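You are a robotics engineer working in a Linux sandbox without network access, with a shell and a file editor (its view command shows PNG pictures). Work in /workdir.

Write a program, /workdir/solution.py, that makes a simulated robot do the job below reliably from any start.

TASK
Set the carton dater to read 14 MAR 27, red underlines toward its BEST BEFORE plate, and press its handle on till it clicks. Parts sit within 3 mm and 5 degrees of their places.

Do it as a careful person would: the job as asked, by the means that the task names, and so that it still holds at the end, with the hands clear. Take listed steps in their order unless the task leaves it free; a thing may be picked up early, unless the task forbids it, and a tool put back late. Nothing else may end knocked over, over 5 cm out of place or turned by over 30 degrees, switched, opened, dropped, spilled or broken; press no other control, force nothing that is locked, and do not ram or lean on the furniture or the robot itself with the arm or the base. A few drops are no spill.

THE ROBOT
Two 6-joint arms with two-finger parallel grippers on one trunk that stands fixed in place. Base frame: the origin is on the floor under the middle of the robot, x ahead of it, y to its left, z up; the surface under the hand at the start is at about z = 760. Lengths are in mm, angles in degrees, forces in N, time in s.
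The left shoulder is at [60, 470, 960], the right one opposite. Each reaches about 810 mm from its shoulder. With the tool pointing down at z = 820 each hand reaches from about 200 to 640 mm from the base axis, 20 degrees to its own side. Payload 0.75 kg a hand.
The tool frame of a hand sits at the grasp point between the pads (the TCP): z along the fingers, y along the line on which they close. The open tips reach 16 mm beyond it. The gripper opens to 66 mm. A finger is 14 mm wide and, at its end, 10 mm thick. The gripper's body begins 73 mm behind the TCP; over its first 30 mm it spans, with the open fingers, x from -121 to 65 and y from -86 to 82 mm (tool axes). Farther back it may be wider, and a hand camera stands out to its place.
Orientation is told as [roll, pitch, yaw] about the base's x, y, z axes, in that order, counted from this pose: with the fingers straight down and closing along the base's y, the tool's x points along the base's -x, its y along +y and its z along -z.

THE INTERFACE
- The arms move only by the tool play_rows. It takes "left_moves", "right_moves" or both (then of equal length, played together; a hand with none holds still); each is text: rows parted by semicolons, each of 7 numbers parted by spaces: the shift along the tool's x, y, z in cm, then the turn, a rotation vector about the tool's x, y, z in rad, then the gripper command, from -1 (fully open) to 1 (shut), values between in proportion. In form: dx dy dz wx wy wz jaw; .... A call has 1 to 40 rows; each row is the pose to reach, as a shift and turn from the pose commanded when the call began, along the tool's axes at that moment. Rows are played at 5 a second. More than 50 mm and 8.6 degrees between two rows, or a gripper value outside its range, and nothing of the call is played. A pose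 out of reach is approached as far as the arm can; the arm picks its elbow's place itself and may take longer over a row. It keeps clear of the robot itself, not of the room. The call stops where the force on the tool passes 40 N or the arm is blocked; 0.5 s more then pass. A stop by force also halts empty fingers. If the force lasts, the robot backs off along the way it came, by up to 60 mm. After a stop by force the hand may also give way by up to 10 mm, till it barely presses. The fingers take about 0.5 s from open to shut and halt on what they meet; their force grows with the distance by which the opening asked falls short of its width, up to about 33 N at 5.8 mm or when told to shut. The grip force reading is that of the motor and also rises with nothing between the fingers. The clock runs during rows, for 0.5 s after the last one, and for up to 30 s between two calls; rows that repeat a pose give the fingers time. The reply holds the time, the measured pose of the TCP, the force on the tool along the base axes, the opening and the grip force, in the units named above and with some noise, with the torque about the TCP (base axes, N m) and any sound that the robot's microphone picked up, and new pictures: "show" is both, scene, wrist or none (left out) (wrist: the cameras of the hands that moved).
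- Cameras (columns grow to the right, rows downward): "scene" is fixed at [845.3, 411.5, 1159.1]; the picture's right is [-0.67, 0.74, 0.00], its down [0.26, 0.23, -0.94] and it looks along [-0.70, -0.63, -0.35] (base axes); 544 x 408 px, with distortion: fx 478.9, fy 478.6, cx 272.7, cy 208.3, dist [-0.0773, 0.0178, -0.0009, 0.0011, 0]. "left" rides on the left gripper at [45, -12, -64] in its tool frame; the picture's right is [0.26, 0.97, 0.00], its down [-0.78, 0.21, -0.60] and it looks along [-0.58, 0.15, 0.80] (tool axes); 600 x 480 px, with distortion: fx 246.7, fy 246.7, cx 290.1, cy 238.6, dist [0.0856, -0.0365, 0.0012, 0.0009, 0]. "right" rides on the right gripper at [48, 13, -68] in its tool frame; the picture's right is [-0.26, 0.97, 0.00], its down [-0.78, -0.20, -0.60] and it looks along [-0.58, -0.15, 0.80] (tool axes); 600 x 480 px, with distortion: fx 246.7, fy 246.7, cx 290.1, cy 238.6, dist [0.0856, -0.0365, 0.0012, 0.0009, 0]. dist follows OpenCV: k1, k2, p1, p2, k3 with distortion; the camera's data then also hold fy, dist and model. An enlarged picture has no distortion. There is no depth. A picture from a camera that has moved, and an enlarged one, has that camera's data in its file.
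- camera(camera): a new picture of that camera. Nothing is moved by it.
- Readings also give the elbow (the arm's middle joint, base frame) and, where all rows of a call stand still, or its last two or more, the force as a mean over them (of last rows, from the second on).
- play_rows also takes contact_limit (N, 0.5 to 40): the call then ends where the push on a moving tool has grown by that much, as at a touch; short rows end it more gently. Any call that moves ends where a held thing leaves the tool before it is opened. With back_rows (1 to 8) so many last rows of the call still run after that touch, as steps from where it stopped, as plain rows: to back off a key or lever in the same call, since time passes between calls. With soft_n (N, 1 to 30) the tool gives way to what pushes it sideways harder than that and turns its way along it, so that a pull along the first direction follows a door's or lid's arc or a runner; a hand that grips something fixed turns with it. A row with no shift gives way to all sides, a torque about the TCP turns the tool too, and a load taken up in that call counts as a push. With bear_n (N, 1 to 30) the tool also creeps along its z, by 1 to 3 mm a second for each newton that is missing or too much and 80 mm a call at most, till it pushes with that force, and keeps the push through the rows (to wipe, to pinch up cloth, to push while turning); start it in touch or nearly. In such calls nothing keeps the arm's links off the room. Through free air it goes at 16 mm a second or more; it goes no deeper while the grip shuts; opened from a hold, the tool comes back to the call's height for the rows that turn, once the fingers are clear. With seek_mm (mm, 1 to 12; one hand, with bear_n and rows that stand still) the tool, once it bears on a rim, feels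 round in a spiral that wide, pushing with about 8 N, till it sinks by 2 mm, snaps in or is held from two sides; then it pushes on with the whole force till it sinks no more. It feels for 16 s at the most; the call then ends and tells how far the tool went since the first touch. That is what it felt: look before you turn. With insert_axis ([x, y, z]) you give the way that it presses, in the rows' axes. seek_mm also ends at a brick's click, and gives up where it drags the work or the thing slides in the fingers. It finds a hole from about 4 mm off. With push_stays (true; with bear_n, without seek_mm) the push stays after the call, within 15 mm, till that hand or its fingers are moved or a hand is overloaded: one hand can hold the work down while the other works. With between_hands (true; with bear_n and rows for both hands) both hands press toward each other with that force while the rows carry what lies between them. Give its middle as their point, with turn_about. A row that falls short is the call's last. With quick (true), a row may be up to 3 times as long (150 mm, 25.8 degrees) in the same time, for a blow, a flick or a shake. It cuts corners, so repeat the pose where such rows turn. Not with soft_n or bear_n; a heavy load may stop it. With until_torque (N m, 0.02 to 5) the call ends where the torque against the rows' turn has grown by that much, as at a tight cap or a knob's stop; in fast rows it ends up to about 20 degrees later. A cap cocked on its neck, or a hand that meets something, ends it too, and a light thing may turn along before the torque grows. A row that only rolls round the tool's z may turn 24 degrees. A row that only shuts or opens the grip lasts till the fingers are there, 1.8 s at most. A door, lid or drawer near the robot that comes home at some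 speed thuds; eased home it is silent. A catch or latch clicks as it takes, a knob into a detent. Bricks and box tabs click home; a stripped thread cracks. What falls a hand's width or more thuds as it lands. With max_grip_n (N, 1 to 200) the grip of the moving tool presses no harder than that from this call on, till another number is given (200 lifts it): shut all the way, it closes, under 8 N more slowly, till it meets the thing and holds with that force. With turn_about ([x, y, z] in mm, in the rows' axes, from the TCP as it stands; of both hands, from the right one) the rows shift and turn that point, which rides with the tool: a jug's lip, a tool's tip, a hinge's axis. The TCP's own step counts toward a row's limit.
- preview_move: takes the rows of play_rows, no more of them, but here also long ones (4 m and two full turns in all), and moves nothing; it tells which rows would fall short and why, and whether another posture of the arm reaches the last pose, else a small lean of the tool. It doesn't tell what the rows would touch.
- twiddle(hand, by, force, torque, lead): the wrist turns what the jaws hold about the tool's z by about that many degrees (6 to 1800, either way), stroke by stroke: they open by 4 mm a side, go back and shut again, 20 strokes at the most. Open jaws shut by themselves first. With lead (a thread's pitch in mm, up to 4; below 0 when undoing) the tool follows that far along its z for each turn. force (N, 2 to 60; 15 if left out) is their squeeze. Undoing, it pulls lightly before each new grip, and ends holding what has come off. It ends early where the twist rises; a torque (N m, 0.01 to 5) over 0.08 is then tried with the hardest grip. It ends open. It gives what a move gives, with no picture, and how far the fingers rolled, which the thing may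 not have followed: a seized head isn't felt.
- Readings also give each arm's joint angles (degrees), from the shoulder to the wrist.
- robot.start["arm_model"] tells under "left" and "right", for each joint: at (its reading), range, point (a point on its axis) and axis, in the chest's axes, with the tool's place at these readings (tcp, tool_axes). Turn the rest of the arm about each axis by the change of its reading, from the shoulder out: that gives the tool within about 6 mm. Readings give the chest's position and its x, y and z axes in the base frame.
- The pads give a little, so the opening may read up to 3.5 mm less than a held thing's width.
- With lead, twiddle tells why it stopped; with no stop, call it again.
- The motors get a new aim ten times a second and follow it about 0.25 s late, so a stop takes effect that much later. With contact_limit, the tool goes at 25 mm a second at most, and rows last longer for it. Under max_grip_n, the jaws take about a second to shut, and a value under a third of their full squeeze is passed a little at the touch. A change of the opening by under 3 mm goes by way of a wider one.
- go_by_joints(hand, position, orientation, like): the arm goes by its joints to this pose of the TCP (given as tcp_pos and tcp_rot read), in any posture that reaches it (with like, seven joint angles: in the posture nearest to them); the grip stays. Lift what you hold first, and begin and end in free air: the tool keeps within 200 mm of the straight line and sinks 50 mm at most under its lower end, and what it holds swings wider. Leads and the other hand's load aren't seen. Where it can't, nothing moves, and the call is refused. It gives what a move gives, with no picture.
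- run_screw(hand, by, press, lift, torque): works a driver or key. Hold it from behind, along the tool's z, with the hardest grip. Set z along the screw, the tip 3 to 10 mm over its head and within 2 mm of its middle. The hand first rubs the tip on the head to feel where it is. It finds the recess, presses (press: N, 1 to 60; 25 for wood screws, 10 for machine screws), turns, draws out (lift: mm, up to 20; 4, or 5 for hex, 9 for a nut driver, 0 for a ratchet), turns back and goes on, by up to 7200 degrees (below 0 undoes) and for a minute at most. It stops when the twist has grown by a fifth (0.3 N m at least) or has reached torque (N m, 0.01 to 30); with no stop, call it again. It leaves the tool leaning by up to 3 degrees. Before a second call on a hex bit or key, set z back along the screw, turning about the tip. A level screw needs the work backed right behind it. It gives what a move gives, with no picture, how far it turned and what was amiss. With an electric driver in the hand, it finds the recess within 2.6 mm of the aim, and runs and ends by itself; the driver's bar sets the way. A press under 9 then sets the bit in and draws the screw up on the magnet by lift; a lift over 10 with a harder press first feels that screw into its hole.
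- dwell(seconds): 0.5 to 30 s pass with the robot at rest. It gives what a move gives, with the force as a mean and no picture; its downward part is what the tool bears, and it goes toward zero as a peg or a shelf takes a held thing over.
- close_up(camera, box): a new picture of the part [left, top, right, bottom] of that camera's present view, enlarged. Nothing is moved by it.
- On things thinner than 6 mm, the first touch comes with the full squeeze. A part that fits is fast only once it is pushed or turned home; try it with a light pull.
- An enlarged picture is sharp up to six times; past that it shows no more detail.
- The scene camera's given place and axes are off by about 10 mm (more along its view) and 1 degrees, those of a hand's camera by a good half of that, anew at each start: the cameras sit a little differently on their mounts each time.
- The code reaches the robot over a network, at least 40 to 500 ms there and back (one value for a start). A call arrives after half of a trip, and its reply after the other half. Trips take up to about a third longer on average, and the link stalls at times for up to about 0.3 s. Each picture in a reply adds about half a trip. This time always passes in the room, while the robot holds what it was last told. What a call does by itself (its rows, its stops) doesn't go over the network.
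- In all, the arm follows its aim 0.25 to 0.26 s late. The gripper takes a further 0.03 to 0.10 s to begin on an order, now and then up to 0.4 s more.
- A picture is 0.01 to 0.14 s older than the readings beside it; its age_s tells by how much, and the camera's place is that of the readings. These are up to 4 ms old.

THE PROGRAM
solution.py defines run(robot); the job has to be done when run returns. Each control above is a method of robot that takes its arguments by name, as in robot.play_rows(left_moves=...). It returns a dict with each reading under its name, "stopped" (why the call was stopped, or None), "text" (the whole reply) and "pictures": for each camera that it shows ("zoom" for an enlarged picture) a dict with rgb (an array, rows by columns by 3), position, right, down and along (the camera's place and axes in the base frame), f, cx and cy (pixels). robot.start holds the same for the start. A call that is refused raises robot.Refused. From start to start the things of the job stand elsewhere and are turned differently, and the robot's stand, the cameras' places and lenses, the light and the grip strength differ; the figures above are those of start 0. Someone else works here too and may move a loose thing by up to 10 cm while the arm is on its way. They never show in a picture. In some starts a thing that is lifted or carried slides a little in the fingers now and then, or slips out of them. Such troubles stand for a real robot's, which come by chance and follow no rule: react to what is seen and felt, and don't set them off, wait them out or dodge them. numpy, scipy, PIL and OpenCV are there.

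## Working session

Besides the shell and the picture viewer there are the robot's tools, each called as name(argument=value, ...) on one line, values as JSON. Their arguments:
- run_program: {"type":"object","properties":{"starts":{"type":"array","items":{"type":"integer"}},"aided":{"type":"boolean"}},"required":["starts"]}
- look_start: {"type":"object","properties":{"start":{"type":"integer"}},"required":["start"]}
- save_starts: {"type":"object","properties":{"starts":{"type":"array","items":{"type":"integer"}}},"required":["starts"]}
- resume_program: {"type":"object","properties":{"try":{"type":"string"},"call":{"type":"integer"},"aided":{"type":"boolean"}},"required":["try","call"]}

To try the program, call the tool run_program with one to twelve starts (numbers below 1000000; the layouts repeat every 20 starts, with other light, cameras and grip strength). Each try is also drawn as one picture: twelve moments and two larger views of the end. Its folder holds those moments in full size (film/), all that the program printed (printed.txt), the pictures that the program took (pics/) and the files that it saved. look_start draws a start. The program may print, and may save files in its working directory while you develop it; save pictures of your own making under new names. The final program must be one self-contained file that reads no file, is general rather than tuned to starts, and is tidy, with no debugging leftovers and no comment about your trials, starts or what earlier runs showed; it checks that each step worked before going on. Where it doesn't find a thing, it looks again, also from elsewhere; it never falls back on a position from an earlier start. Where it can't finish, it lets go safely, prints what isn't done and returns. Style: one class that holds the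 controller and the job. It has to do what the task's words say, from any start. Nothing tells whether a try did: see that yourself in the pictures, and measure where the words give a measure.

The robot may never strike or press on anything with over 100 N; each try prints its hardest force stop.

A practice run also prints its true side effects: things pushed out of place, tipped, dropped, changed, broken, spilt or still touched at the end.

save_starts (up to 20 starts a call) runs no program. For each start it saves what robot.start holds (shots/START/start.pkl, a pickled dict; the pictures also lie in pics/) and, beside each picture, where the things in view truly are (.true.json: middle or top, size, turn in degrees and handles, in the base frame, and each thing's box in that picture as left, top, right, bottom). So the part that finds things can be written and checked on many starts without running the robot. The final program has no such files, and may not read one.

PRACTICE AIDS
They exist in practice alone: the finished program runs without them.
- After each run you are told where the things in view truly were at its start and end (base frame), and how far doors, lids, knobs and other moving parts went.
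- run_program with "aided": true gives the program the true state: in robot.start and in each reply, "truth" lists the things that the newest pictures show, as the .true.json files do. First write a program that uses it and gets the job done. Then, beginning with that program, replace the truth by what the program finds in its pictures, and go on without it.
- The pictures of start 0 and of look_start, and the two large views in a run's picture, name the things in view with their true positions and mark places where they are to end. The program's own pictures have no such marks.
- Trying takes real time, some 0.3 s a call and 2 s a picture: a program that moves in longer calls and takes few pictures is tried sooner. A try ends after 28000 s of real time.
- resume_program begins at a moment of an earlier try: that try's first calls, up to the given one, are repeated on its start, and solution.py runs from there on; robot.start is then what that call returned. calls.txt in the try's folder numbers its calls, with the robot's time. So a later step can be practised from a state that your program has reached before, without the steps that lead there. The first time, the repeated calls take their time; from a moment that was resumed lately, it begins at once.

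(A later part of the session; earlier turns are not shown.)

View /workdir/dev/m_scene.png

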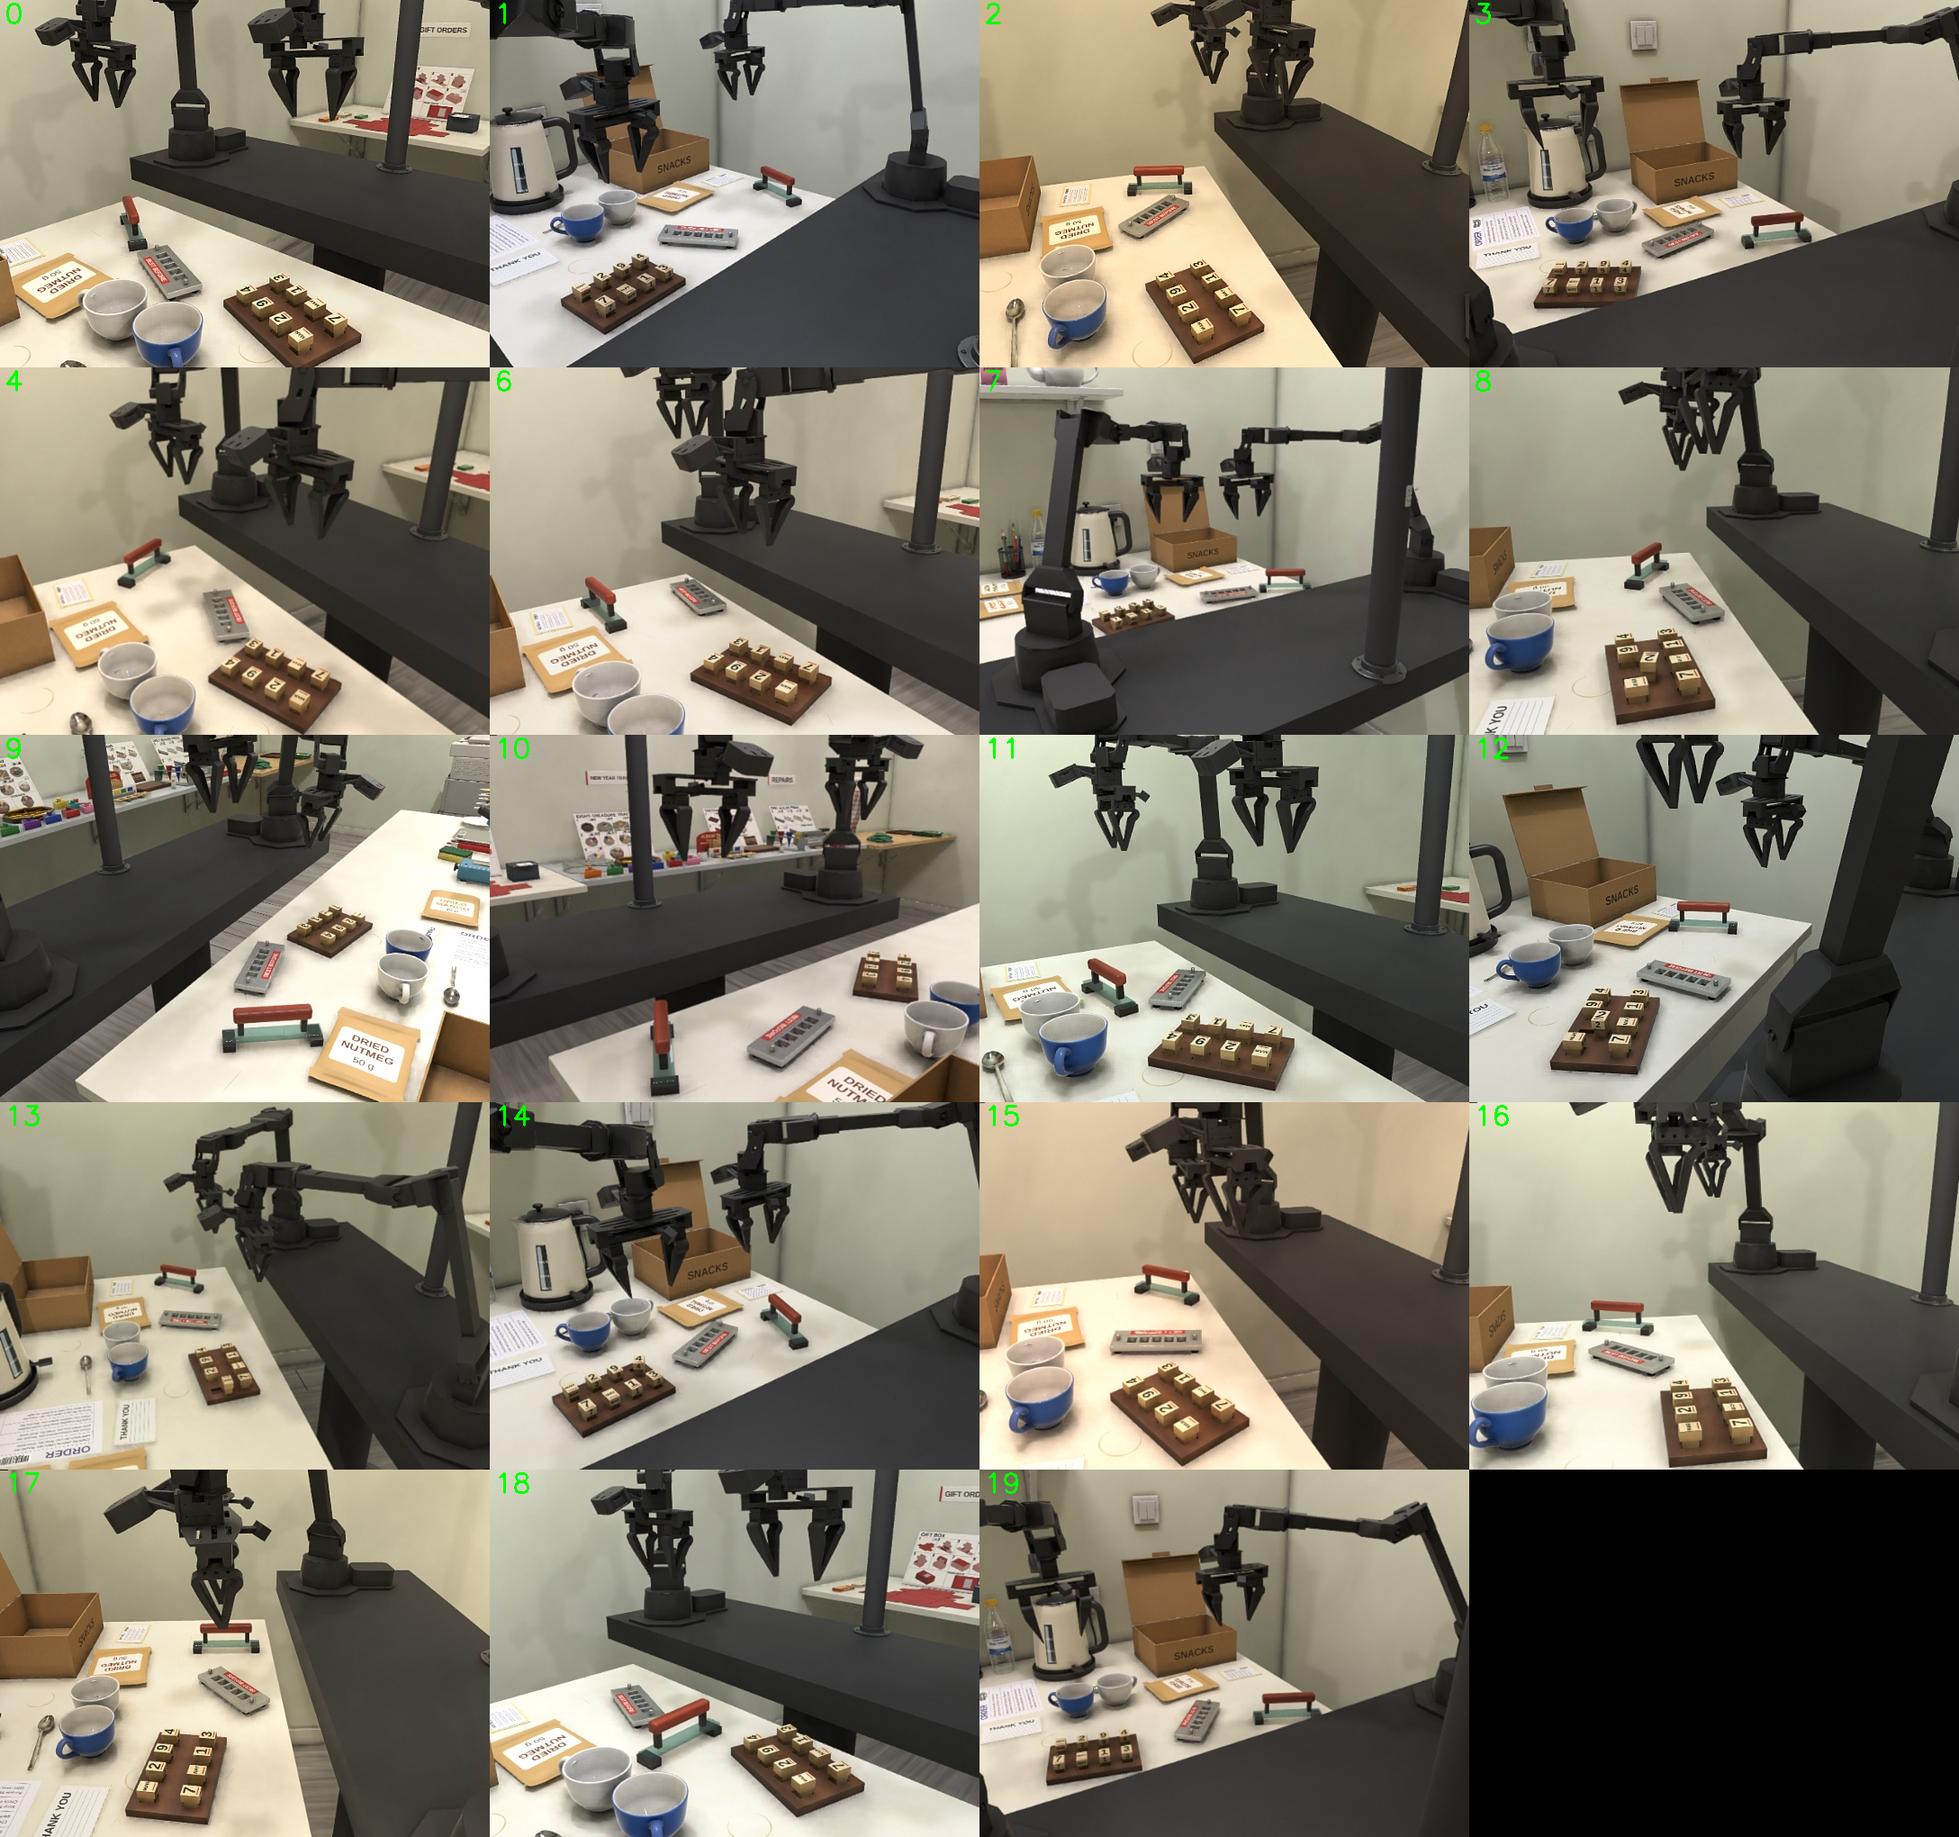

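```bash
cd /workdir; for i in 8 12 13 14; do python3 - <<E
import json
for t in json.load(open('shots/$i/pics/000_scene.true.json'))['things']:
    if 'block' in t['name'] and t['foot_top_z'][0]!=766: print($i,t)
E
done
python3 - <<'E'
import pickle,json,cv2,numpy as np
out=[]
for i in (8,12,13,14):
    s=pickle.load(open(f'/workdir/shots/{i}/start.pkl','rb'))
    row=[]
    for c in('scene','left'):
        t=[t for t in json.load(open(f'/workdir/shots/{i}/pics/000_{c}.true.json'))['things'] if t['name']=='type case'][0]
        b=t['box'];cx,cy=(b[0]+b[2])//2,(b[1]+b[3])//2
        im=s['pictures'][c]['rgb'][...,::-1]
        p=cv2.getRectSubPix(im,(160,160),(cx,cy))
        row.append(cv2.resize(p,None,fx=3,fy=3,interpolation=cv2.INTER_CUBIC))
    out.append(np.vstack(row))
cv2.imwrite('/workdir/dev/a.png',np.hstack(out))
E
```

```text
8 {'name': 'digit two block', 'centre': [449.0, 282.0, 789.0], 'size': [20.0, 26.0, 31.0], 'yaw': -16.0, 'tilt': 0, 'foot_top_z': [774.0, 805.0], 'box': [190, 316, 211, 349]}
12 {'name': 'digit two block', 'centre': [395.0, 368.0, 789.0], 'size': [20.0, 26.0, 31.0], 'yaw': -158.0, 'tilt': 0, 'foot_top_z': [774.0, 805.0], 'box': [135, 306, 158, 337]}
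13 {'name': 'march block', 'centre': [418.0, 209.0, 789.0], 'size': [20.0, 26.0, 31.0], 'yaw': 2.0, 'tilt': 0, 'foot_top_z': [774.0, 805.0], 'box': [246, 303, 259, 325]}
14 {'name': 'digit four block', 'centre': [401.0, 110.0, 789.0], 'size': [20.0, 26.0, 31.0], 'yaw': -120.0, 'tilt': 0, 'foot_top_z': [774.0, 805.0], 'box': [159, 281, 172, 304]}
```

View /workdir/dev/a.png

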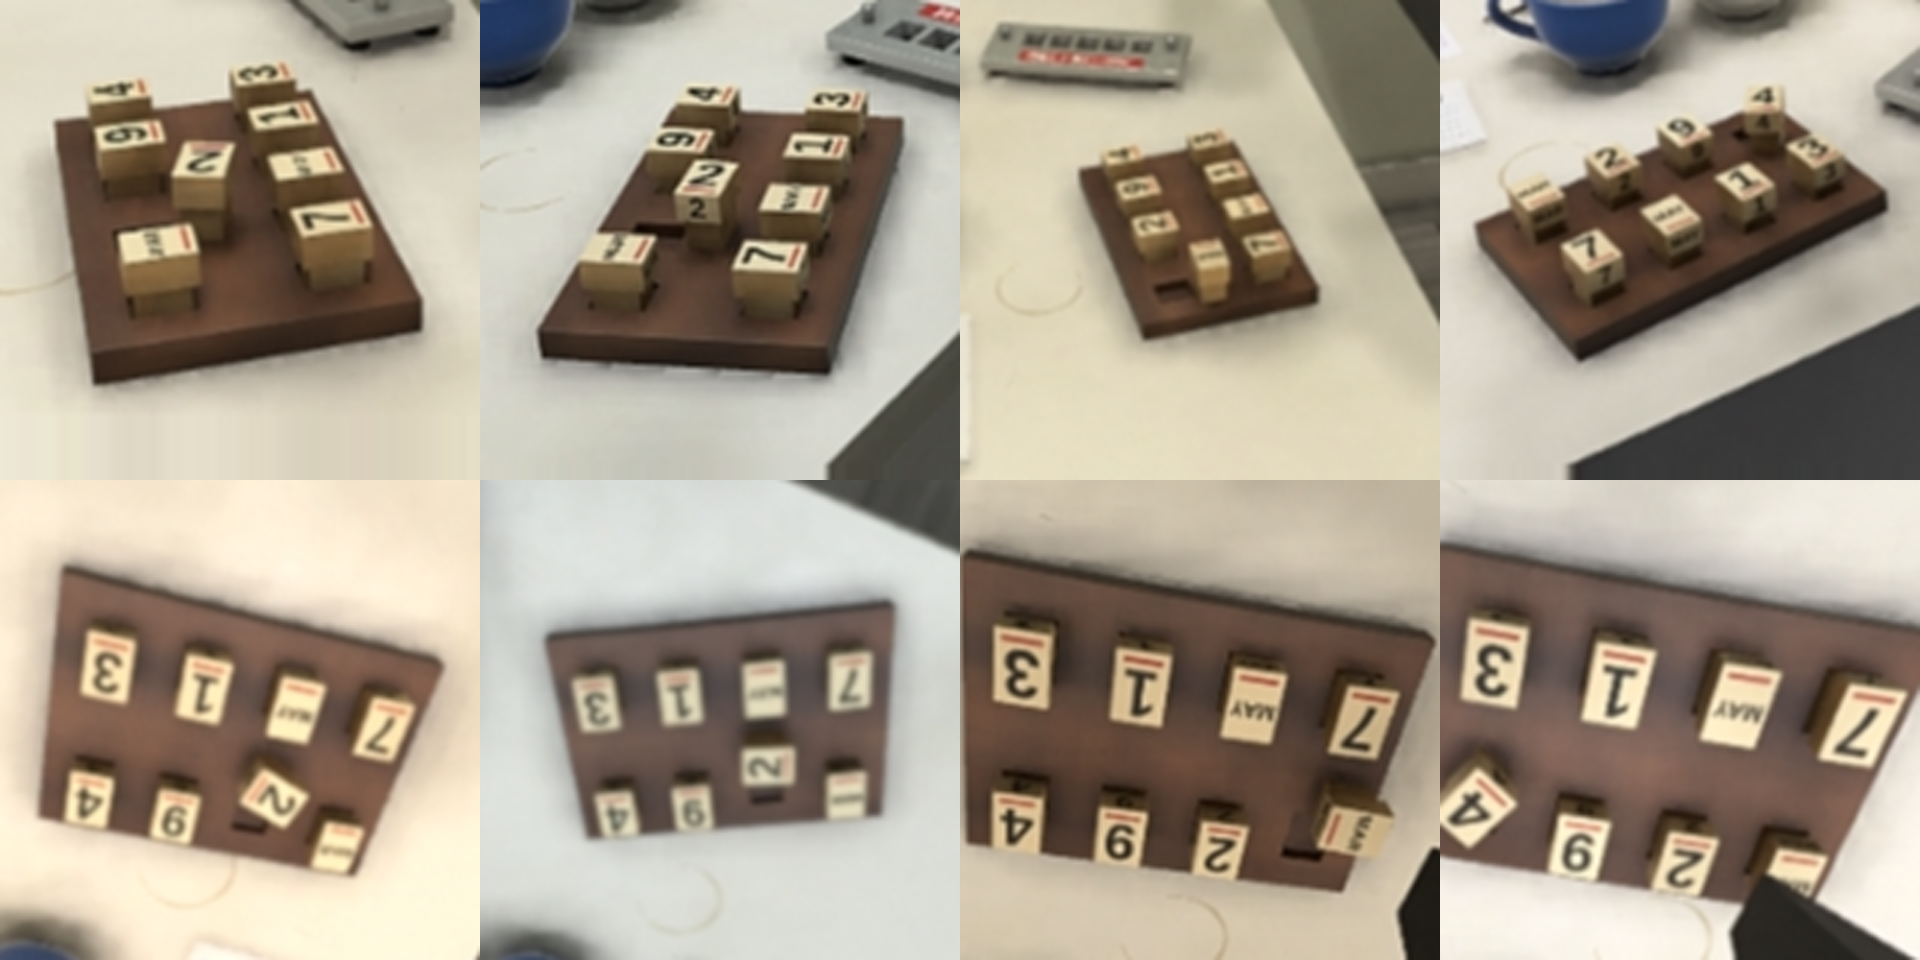

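View /workdir/dev/m_left.png

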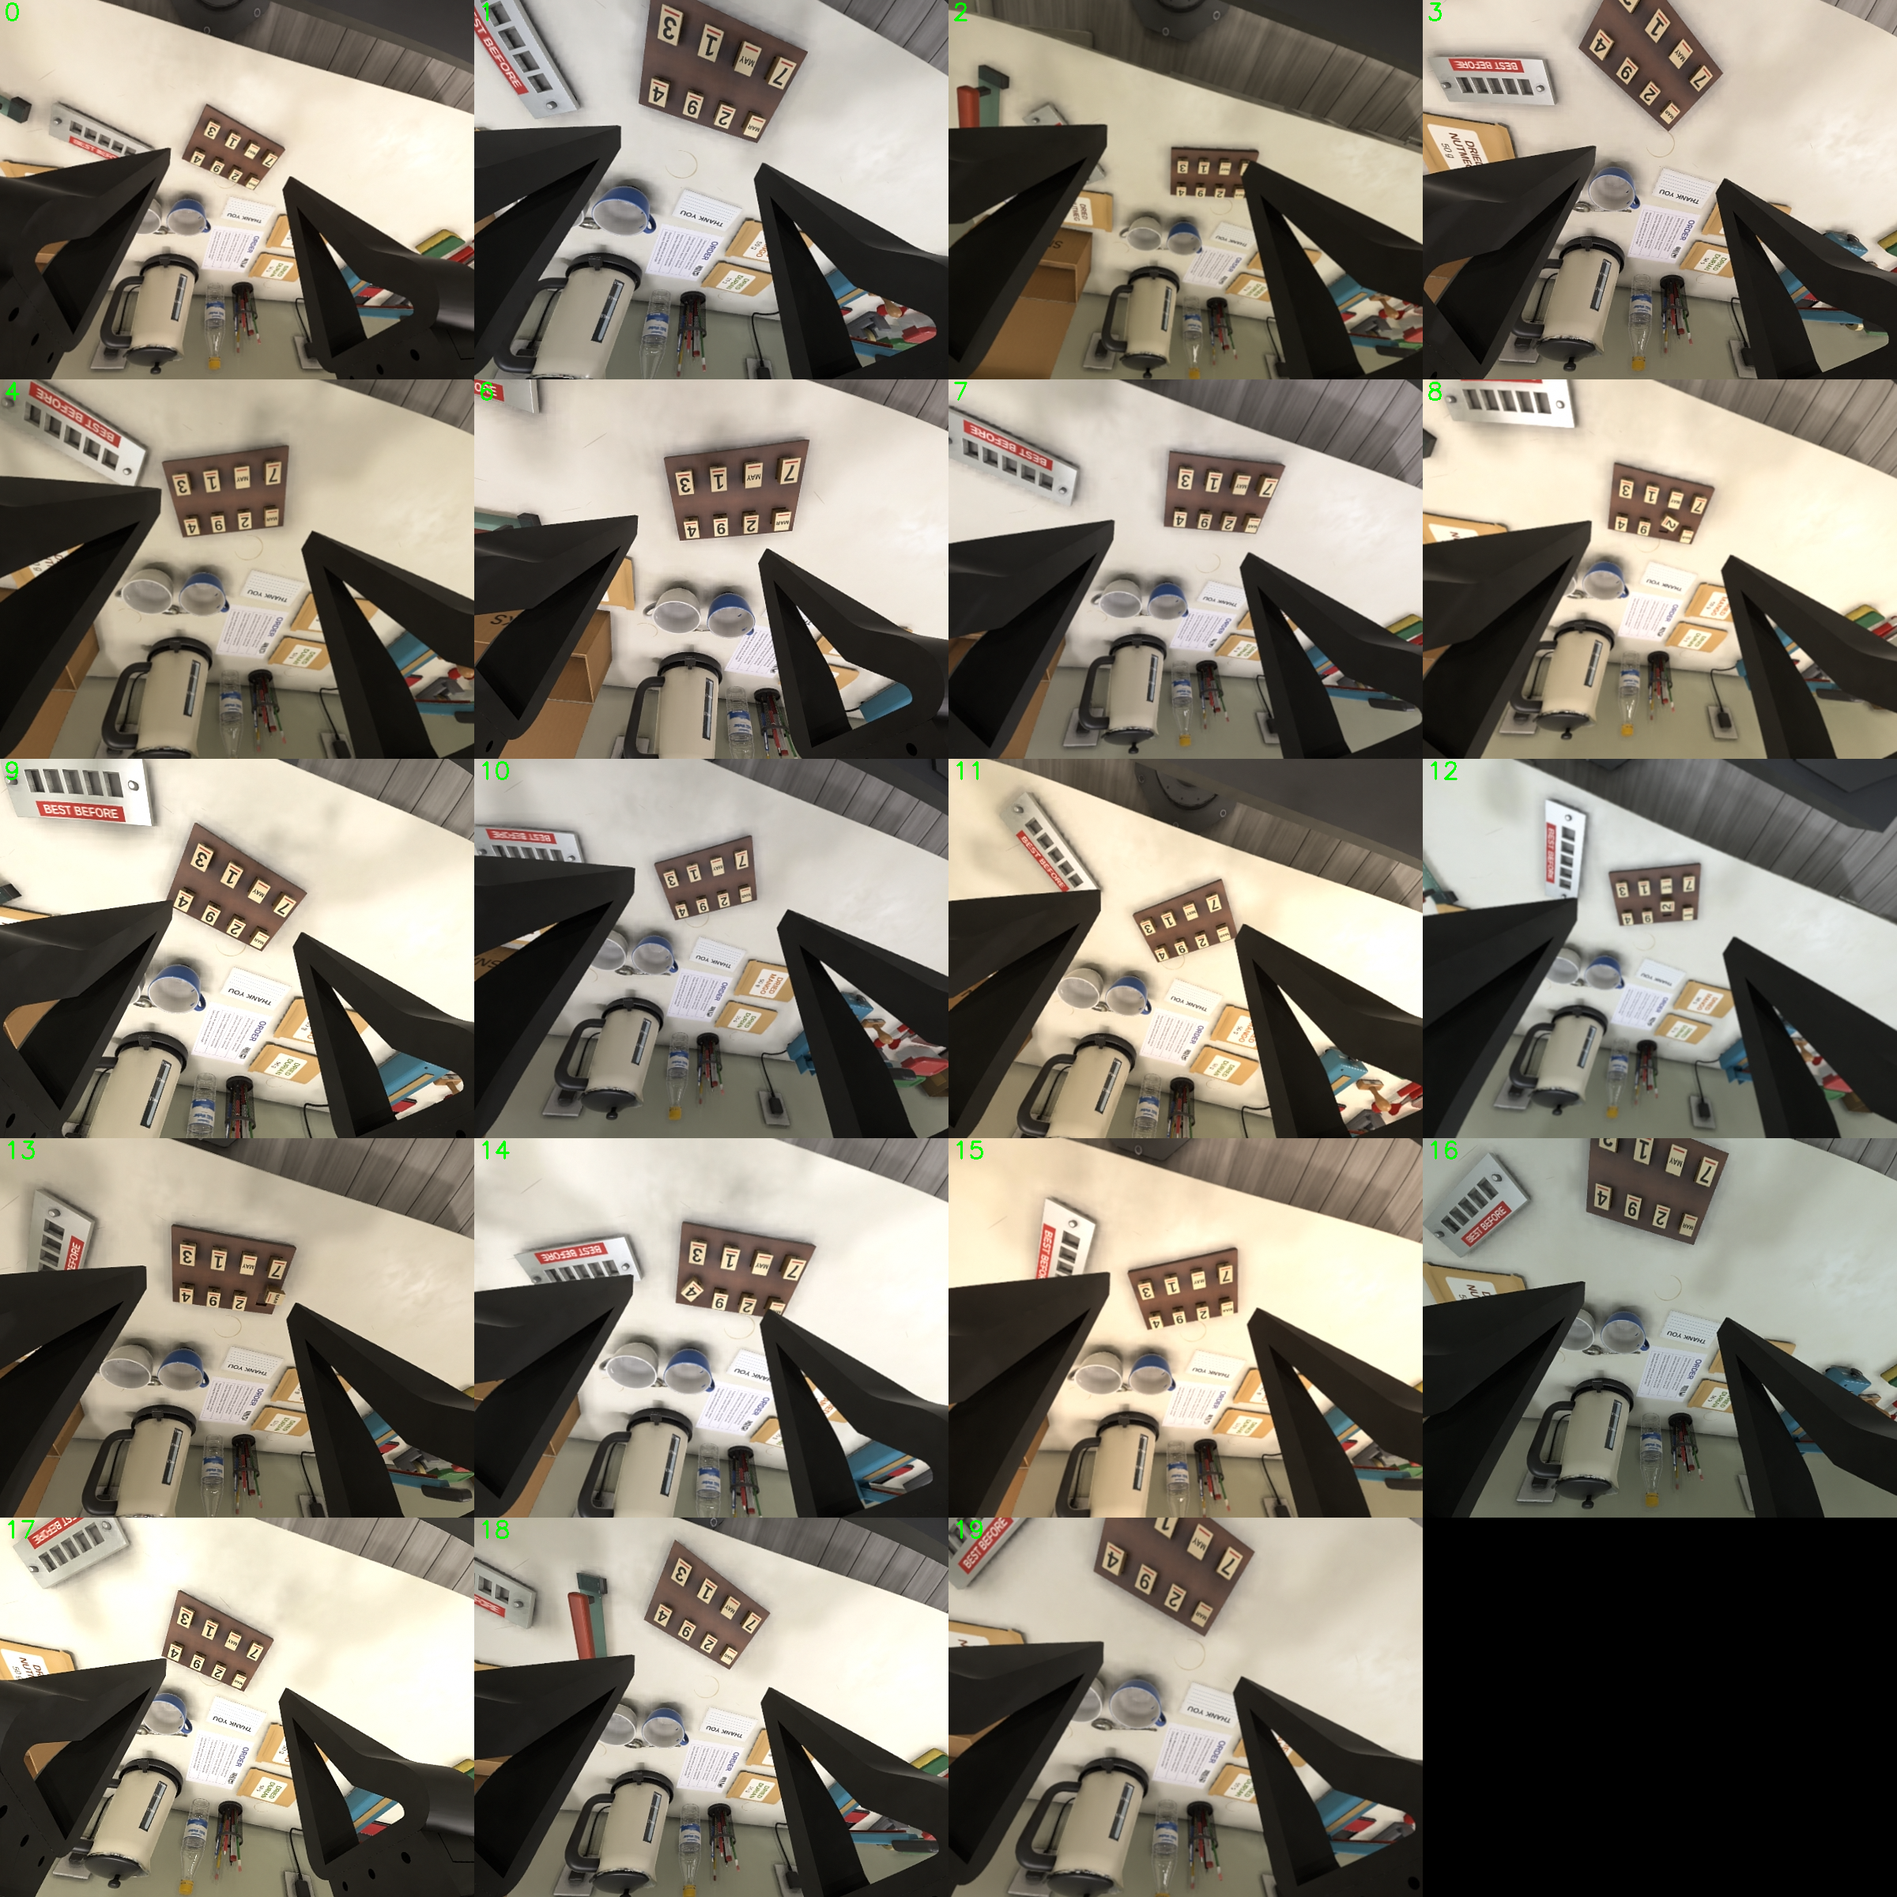

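```bash
cd /workdir; cat > dev/reach.py <<'E'
import json,glob,os,numpy as np
S=sorted(int(os.path.basename(d)) for d in glob.glob('shots/*'))
L=np.array([60,470]);R=np.array([60,-470])
for i in S:
    T={t['name']:t for c in('scene','left','right') for t in json.load(open(f'shots/{i}/pics/000_{c}.true.json'))['things']}
    f=T['dater frame'];a=np.radians(f['yaw']);u=np.array([np.cos(a),np.sin(a)])
    P=[np.array(f['centre'][:2])+u*k*22 for k in range(-2,3)]
    B=[np.array(T[n]['centre'][:2]) for n in('digit one block','digit four block','march block','digit two block','digit seven block')]
    d=lambda Q,s:[int(np.linalg.norm(q-s)) for q in Q]
    h=np.array(T['dater handle']['centre'][:2])
    print(i,'pockL',d(P,L),'pockR',d(P,R),'blkL',d(B,L),'blkR',d(B,R),'hand',d([h],L),d([h],R))
E
python3 dev/reach.py
cat > dev/base.py <<'E'
import numpy as np, pickle, cv2, time
from scipy.spatial.transform import Rotation as Rot
R0=np.diag([-1.,1,-1])
def T_of(p,R):
    T=np.eye(4);T[:3,:3]=R;T[:3,3]=p;return T
def pose(p,rpy): return T_of(p,Rot.from_euler('xyz',rpy,degrees=True).as_matrix()@R0)
class B:
    def __init__(s,robot):
        s.r=robot;s.last=robot.start;s.cmd={h:pose(s.last[h+'_tcp_pos'],[0,0,0]) for h in('left','right')};s.jaw={'left':-1,'right':-1};s.log=[];s.pics=[]
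    def read(s,h): return pose(s.last[h+'_tcp_pos'],s.last[h+'_tcp_rot'])
    def rec(s,tag,r):
        s.log.append((tag,{k:v for k,v in r.items() if k!='pictures'},{h:s.cmd[h].copy() for h in s.cmd}))
    def go(s,h,T,jaw=None,step=30,hold=0,**kw):
        if jaw is not None: s.jaw[h]=jaw
        D=np.linalg.inv(s.cmd[h])@T;w=Rot.from_matrix(D[:3,:3]).as_rotvec()
        n=int(max(1,np.ceil(np.linalg.norm(D[:3,3])/step),np.ceil(np.linalg.norm(w)/0.14)))
        rows=[np.r_[D[:3,3]*k/n/10,w*k/n,s.jaw[h]] for k in list(range(1,n+1))+[n]*hold]
        r=s.r.play_rows(**{h+'_moves':'; '.join(' '.join('%.5f'%v for v in x) for x in rows)},show='none',**kw)
        s.cmd[h]=T.copy();s.last=r;s.rec('go',r)
        return r
    def pic(s,tag,cam,box=None):
        r=s.r.camera(camera=cam) if box is None else s.r.close_up(camera=cam,box=box)
        p=r['pictures'][cam if box is None else 'zoom']
        s.pics.append((tag,cam,box,p,{k:v for k,v in s.last.items() if k!='pictures'},r.get('truth')))
        return r
    def save(s):
        pickle.dump((s.log,s.pics),open('data.pkl','wb'))
E
cat dev/base.py > solution.py; cat >> solution.py <<'E'
def run(robot):
    b=B(robot);T={t['name']:t for t in robot.start['truth']}
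    for n in('dater frame','dater handle','digit two block'):
        box=T[n].get('box');print(T[n])
    for box in([140,255,240,345],[100,205,200,290],[290,330,380,400]):
        r=b.pic('scene','scene',box);print(r['text'],{k:v for k,v in r['pictures']['zoom'].items() if k!='rgb'},r['pictures']['zoom']['rgb'].shape)
    # frame from the right hand
    r=b.go('right',pose([430,-130,900],[0,0,72]),hold=2);print(r['text'])
    b.pic('frame','right');r=b.pic('frame','right',[150,0,450,240]);print(r['text'],{k:v for k,v in r['pictures']['zoom'].items() if k!='rgb'},r['pictures']['zoom']['rgb'].shape)
    r=b.go('right',pose([430,-130,900],[0,0,-18]),hold=2)
    b.pic('frame','right');b.pic('frame','right',[120,0,460,270])
    r=b.go('right',pose([430,-130,830],[0,0,-18]),hold=2)
    b.pic('frame','right')
    r=b.go('right',pose([430,-130,830],[0,0,72]),hold=2,jaw=-0.2)
    b.pic('frame','right')
    r=b.go('right',pose([430,-130,920],[0,0,72]),hold=2,jaw=-1)
    r=b.go('right',pose([373,-317,920],[0,0,63]),hold=2)
    b.pic('handle','right')
    r=b.go('right',pose([373,-317,920],[0,0,-27]),hold=2)
    b.pic('handle','right')
    r=b.go('left',pose([401,109,900],[0,0,-106]),hold=2);print(r['text'])
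    b.pic('case','left')
    r=b.go('left',pose([436,121,830],[0,0,-106]),hold=2,jaw=-0.3);print(r['text'])
    b.pic('case','left')
    b.save()
E
```

```text
0 pockL [734, 719, 704, 690, 677] pockR [464, 483, 502, 521, 541] blkL [481, 556, 496, 513, 439] blkR [643, 620, 740, 700, 726] hand [846] [348]
1 pockL [660, 657, 655, 654, 654] pockR [436, 457, 478, 499, 520] blkL [444, 513, 416, 447, 375] blkR [615, 607, 718, 680, 692] hand [944] [331]
2 pockL [690, 690, 692, 694, 696] pockR [588, 566, 544, 522, 500] blkL [459, 530, 439, 468, 395] blkR [728, 741, 832, 801, 792] hand [784] [440]
3 pockL [529, 548, 567, 587, 607] pockR [661, 646, 632, 617, 604] blkL [327, 397, 380, 381, 318] blkR [770, 722, 848, 805, 854] hand [676] [414]
4 pockL [570, 584, 598, 613, 628] pockR [547, 526, 505, 483, 462] blkL [460, 523, 415, 450, 383] blkR [662, 682, 766, 736, 724] hand [862] [374]
6 pockL [737, 717, 697, 677, 657] pockR [328, 345, 363, 382, 401] blkL [460, 521, 409, 446, 381] blkR [638, 657, 742, 712, 700] hand [812] [489]
7 pockL [619, 634, 650, 666, 682] pockR [557, 537, 518, 499, 480] blkL [399, 471, 384, 412, 337] blkR [726, 727, 830, 795, 798] hand [789] [371]
8 pockL [489, 510, 531, 551, 572] pockR [605, 589, 573, 558, 543] blkL [422, 497, 434, 432, 377] blkR [789, 786, 893, 846, 863] hand [720] [464]
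9 pockL [687, 665, 643, 622, 600] pockR [412, 425, 438, 453, 467] blkL [491, 566, 492, 514, 439] blkR [618, 600, 717, 678, 699] hand [839] [420]
10 pockL [626, 646, 667, 687, 708] pockR [551, 538, 525, 513, 502] blkL [428, 488, 374, 411, 349] blkR [720, 752, 820, 796, 770] hand [794] [345]
11 pockL [677, 668, 660, 652, 645] pockR [389, 411, 433, 455, 477] blkL [500, 544, 418, 461, 416] blkR [626, 672, 718, 700, 662] hand [749] [502]
12 pockL [419, 434, 449, 466, 482] pockR [693, 703, 713, 724, 735] blkL [356, 428, 344, 350, 295] blkR [846, 866, 948, 902, 905] hand [697] [578]
13 pockL [732, 714, 696, 678, 660] pockR [551, 540, 530, 521, 512] blkL [482, 554, 443, 492, 419] blkR [667, 670, 767, 737, 738] hand [890] [416]
14 pockL [591, 613, 634, 656, 678] pockR [574, 564, 554, 545, 537] blkL [432, 495, 414, 442, 368] blkR [682, 672, 785, 750, 756] hand [761] [404]
15 pockL [582, 599, 616, 634, 651] pockR [560, 568, 577, 586, 597] blkL [484, 548, 440, 475, 408] blkR [708, 736, 807, 782, 760] hand [778] [380]
16 pockL [626, 604, 582, 560, 538] pockR [645, 648, 651, 655, 659] blkL [338, 413, 360, 374, 301] blkR [793, 775, 893, 853, 874] hand [746] [528]
17 pockL [520, 542, 564, 585, 607] pockR [535, 526, 517, 509, 501] blkL [422, 497, 442, 458, 384] blkR [734, 714, 833, 793, 815] hand [741] [374]
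18 pockL [745, 729, 713, 697, 681] pockR [397, 415, 435, 454, 473] blkL [389, 464, 404, 421, 347] blkR [676, 642, 766, 725, 759] hand [582] [582]
19 pockL [606, 584, 563, 541, 520] pockR [571, 573, 576, 580, 584] blkL [349, 423, 377, 388, 317] blkR [753, 721, 845, 804, 836] hand [689] [374]
```

run_program(starts=[0], aided=true)

```text
start 0: the program ran to its end; ended at 30 s after 22 calls; force stops 0; side effects: none; picture: runs/003_start0/film.png
truly, at the start (base frame, mm): dater frame middle [430.0, -130.0, 774.0], turned 72.0 degrees; digit seven block middle [388.0, 178.0, 781.0], turned -106.0 degrees; digit one block middle [365.0, 97.0, 781.0], turned -106.0 degrees; march block middle [448.0, 161.0, 781.0], turned -106.0 degrees; digit two block middle [436.0, 121.0, 781.0], turned -106.0 degrees; digit four block middle [414.0, 40.0, 781.0], turned -106.0 degrees; dater handle middle [373.0, -317.0, 794.0], turned -117.0 degrees; digit three block middle [354.0, 56.0, 781.0], turned -106.0 degrees; may block middle [377.0, 137.0, 781.0], turned -106.0 degrees; digit nine block middle [425.0, 80.0, 781.0], turned -106.0 degrees; type case middle [401.0, 109.0, 767.0], turned -106.0 degrees; sealed nutmeg pouch middle [575.0, -235.0, 767.0]; waybill sticker middle [575.0, -420.0, 761.0], turned -94.0 degrees; label backing card middle [575.0, -420.0, 760.0], turned -94.0 degrees; teacup middle [570.0, 50.0, 791.0], turned 60.0 degrees; teacup middle [580.0, -70.0, 791.0], turned -70.0 degrees
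truly, at the end (base frame, mm): dater frame middle [430.0, -130.0, 774.0], turned 72.0 degrees; digit seven block middle [388.0, 178.0, 781.0], turned -106.0 degrees; digit one block middle [365.0, 97.0, 781.0], turned -106.0 degrees; march block middle [448.0, 161.0, 781.0], turned -106.0 degrees; digit two block middle [436.0, 121.0, 781.0], turned -106.0 degrees; digit four block middle [414.0, 40.0, 781.0], turned -106.0 degrees; dater handle middle [373.0, -317.0, 794.0], turned -117.0 degrees; digit nine block middle [425.0, 80.0, 781.0], turned -106.0 degrees; type case middle [401.0, 109.0, 767.0], turned -106.0 degrees; may block middle [377.0, 137.0, 781.0], turned -106.0 degrees; digit three block middle [354.0, 56.0, 781.0], turned -106.0 degrees; thank-you card middle [560.0, 190.0, 761.0], turned -95.0 degrees; teacup middle [570.0, 50.0, 791.0], turned 60.0 degrees; teacup middle [580.0, -70.0, 791.0], turned -70.0 degrees; sealed nutmeg pouch middle [575.0, -235.0, 767.0]; teaspoon middle [660.0, 20.0, 767.0], turned -85.0 degrees

left_joint angles: [61.7, 25.3, 0.0, 55.4, 0.1, 100.0, 61.6]
left_elbow: [145.7, 311.0, 1206.5]
right_tcp_pos: [428.1, -132.9, 901.3]
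right_tcp_rot: [0.4, 0.6, 71.5]
right_wrist_force: [-4.3, -3.3, -0.3]
right_mean force: [-3.67, -3.19, -0.33]
right_torque: [0.08, -0.02, -0.03]
right_grip_width: 65.9
right_grip_force: 0.1
right_joint angles: [42.4, 32.7, 0.0, 72.5, 0.1, 75.5, -29.1]
right_elbow: [218.8, -327.6, 1181.4]
right joints allow a turn about the tool's z of: [200.0, -140.0]
chest position: [-0.1, 0.0, 960.0]
chest axes: [[1.0, 0.0, 0.0], [0.0, 1.0, 0.0], [0.0, 0.0, 1.0]]
2.05 times; it has an f, cx and cy of its own {'position': array([ 401.6, -173.8,  970.4]), 'right': array([-0.8372,  0.5468,  0.0044]), 'down': array([0.4446, 0.6763, 0.5873]), 'along': array([ 0.3182,  0.4936, -0.8093]), 'f': 506.2, 'cx': 281.3, 'cy': 472.5, 'age_s': 0.034} (479, 600, 3)
clock: 27.3
left_tcp_pos: [400.5, 107.9, 908.5]
left_tcp_rot: [0.3, -0.2, -106.0]
left_wrist_force: [-0.5, -1.3, 0.3]
left_mean force: [0.4, -0.73, 2.06]
left_torque: [0.09, 0.04, 0.01]
left_grip_width: 65.9
left_grip_force: 0.3
left_joint angles: [46.8, 31.1, 0.0, 73.9, 0.0, 74.6, -59.3]
left_elbow: [202.3, 321.4, 1186.4]
right_tcp_pos: [371.6, -316.6, 915.5]
right_tcp_rot: [-1.0, 1.1, -26.7]
right_wrist_force: [1.1, 0.5, -0.3]
right_mean force: [1.3, 0.28, -0.91]
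right_torque: [0.06, -0.08, 0.01]
right_grip_width: 66.1
right_grip_force: 0.0
right_joint angles: [26.1, 5.2, 0.0, 112.3, 0.3, 64.0, 52.6]
right_elbow: [140.3, -433.7, 1253.9]
left joints allow a turn about the tool's z of: [110.0, -230.0]
chest position: [-0.1, 0.0, 960.0]
chest axes: [[1.0, 0.0, 0.0], [0.0, 1.0, 0.0], [0.0, 0.0, 1.0]]
clock: 29.4
left_tcp_pos: [433.5, 122.1, 835.6]
left_tcp_rot: [-0.4, 0.1, -105.9]
left_wrist_force: [-3.8, 3.5, 1.0]
left_mean force: [-3.16, 3.17, 0.45]
left_torque: [0.0, -0.05, -0.05]
left_grip_width: 43.0
left_grip_force: 0.0
left_joint angles: [42.9, 39.4, 0.0, 74.0, 0.0, 67.0, -63.1]
left_elbow: [232.5, 307.2, 1153.7]
right_tcp_pos: [371.5, -316.6, 915.7]
right_tcp_rot: [-1.0, 1.1, -26.7]
right_wrist_force: [1.0, 0.2, -0.4]
right_mean force: [1.09, 0.42, -0.97]
right_torque: [0.05, -0.04, 0.0]
right_grip_width: 66.1
right_grip_force: 0.1
right_joint angles: [26.1, 5.1, 0.0, 112.3, 0.3, 64.0, 52.6]
right_elbow: [138.6, -429.9, 1253.8]
left joints allow a turn about the tool's z of: [110.0, -230.0]
chest position: [-0.1, 0.0, 960.0]
chest axes: [[1.0, 0.0, 0.0], [0.0, 1.0, 0.0], [0.0, 0.0, 1.0]]
```

```bash
cd /workdir; ls -R runs/003_start0 | head -60; head -30 runs/003_start0/calls.txt | cut -c1-200; head -12 runs/003_start0/printed.txt | cut -c1-600
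cat > dev/sheet.py <<'E'
import sys,cv2,numpy as np
def sheet(ims,out,cols=3,w=600,h=480):
    L=[]
    for im in ims:
        if isinstance(im,str): im=cv2.imread(im)
        if im.ndim==2: im=cv2.cvtColor(im,cv2.COLOR_GRAY2BGR)
        k=min(w/im.shape[1],h/im.shape[0]); im=cv2.resize(im,None,fx=k,fy=k,interpolation=cv2.INTER_AREA if k<1 else cv2.INTER_CUBIC)[:h,:w]
        c=np.zeros((h,w,3),np.uint8);c[:im.shape[0],:im.shape[1]]=im;L.append(c)
    while len(L)%cols:L.append(np.zeros_like(L[0]))
    cv2.imwrite(out,np.vstack([np.hstack(L[k:k+cols]) for k in range(0,len(L),cols)]))
if __name__=='__main__': sheet(sys.argv[3:],sys.argv[1],int(sys.argv[2]))
E
python3 dev/sheet.py dev/a.png 3 $(ls runs/003_start0/pics/*.png | grep -v '/000_' | head -9); python3 dev/sheet.py dev/b.png 2 $(ls runs/003_start0/pics/*.png | grep -v '/000_' | tail -n +10)
```

```text
runs/003_start0:
calls.txt
data.pkl
film
film.png
pics
printed.txt
solution.py

runs/003_start0/film:
00_0s.png
01_0s.png
02_8s.png
03_8s.png
04_15s.png
05_15s.png
06_23s.png
07_23s.png
08_30s.png
09_30s.png
10_30s.png
11_30s.png

runs/003_start0/pics:
000_left.json
000_left.png
000_right.json
000_right.png
000_scene.json
000_scene.png
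001_zoom.json
001_zoom.png
002_zoom.json
002_zoom.png
003_zoom.json
003_zoom.png
005_right.json
005_right.png
006_zoom.json
006_zoom.png
009_right.json
009_right.png
010_zoom.json
010_zoom.png
012_right.json
012_right.png
015_right.json
015_right.png
018_right.json
018_right.png
021_right.json
021_right.png
023_left.json
023_left.png
026_left.json
026_left.png
1 0.2 s close_up
2 0.5 s close_up
3 0.8 s close_up
4 4.0 s play_rows
5 4.2 s camera
6 4.5 s close_up
7 8.2 s play_rows
8 8.4 s camera
9 8.8 s close_up
10 10.6 s play_rows
11 10.8 s camera
12 14.5 s play_rows
13 14.8 s camera
14 16.6 s play_rows
15 19.1 s play_rows
16 19.3 s camera
17 23.0 s play_rows
18 23.3 s camera
19 27.3 s play_rows
20 27.6 s camera
21 29.4 s play_rows
22 29.6 s camera
{'name': 'dater frame', 'centre': [430.0, -130.0, 774.0], 'size': [160.0, 60.0, 28.0], 'yaw': 72.0, 'tilt': 0, 'foot_top_z': [760.0, 788.0]}
{'name': 'dater handle', 'centre': [373.0, -317.0, 794.0], 'size': [156.0, 36.0, 68.0], 'yaw': -117.0, 'tilt': 0, 'foot_top_z': [760.0, 827.0]}
{'name': 'digit two block', 'centre': [436.0, 121.0, 781.0], 'size': [20.0, 26.0, 31.0], 'yaw': -106.0, 'tilt': 0, 'foot_top_z': [766.0, 797.0]}
4.45 times; it has an f, cx and cy of its own {'position': array([ 845.3,  411.5, 1159.1]), 'right': array([-0.6686,  0.7437,  0.    ]), 'down': array([ 0.2603,  0.234 , -0.9367]), 'along': array([-0.6966, -0.6263, -0.3501]), 'f': 2133.4, 'cx': 644.5, 'cy': -208.5, 'age_s': 0.101} (410, 544, 3)
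4.75 times; it has an f, cx and cy of its own {'position': array([ 845.3,  411.5, 1159.1]), 'right': array([-0.6686,  0.7437,  0.    ]), 'down': array([ 0.2603,  0.234 , -0.9367]), 'along': array([-0.6966, -0.6263, -0.3501]), 'f': 2274.4, 'cx': 860.9, 'cy': 15.7, 'age_s': 0.077} (410, 544, 3)
5.64 times; it has an f, cx and cy of its own {'position': array([ 845.3,  411.5, 1159.1]), 'right': array([-0.6686,  0.7437,  0.    ]), 'down': array([ 0.2603,  0.234 , -0.9367]), 'along': array([-0.6966, -0.6263, -0.3501]), 'f': 2700.6, 'cx': -84.3, 'cy': -690.7, 'age_s': 0.093} (410, 544, 3)
clock: 4.0
left_tcp_pos: [285.4, 51.2, 1054.5]
left_tcp_rot: [0.6, 0.4, -0.1]
left_wrist_force: [2.2, -2.3, 0.9]
left_mean force: [1.42, -2.32, 1.46]
left_torque: [0.1, 0.03, 0.0]
```

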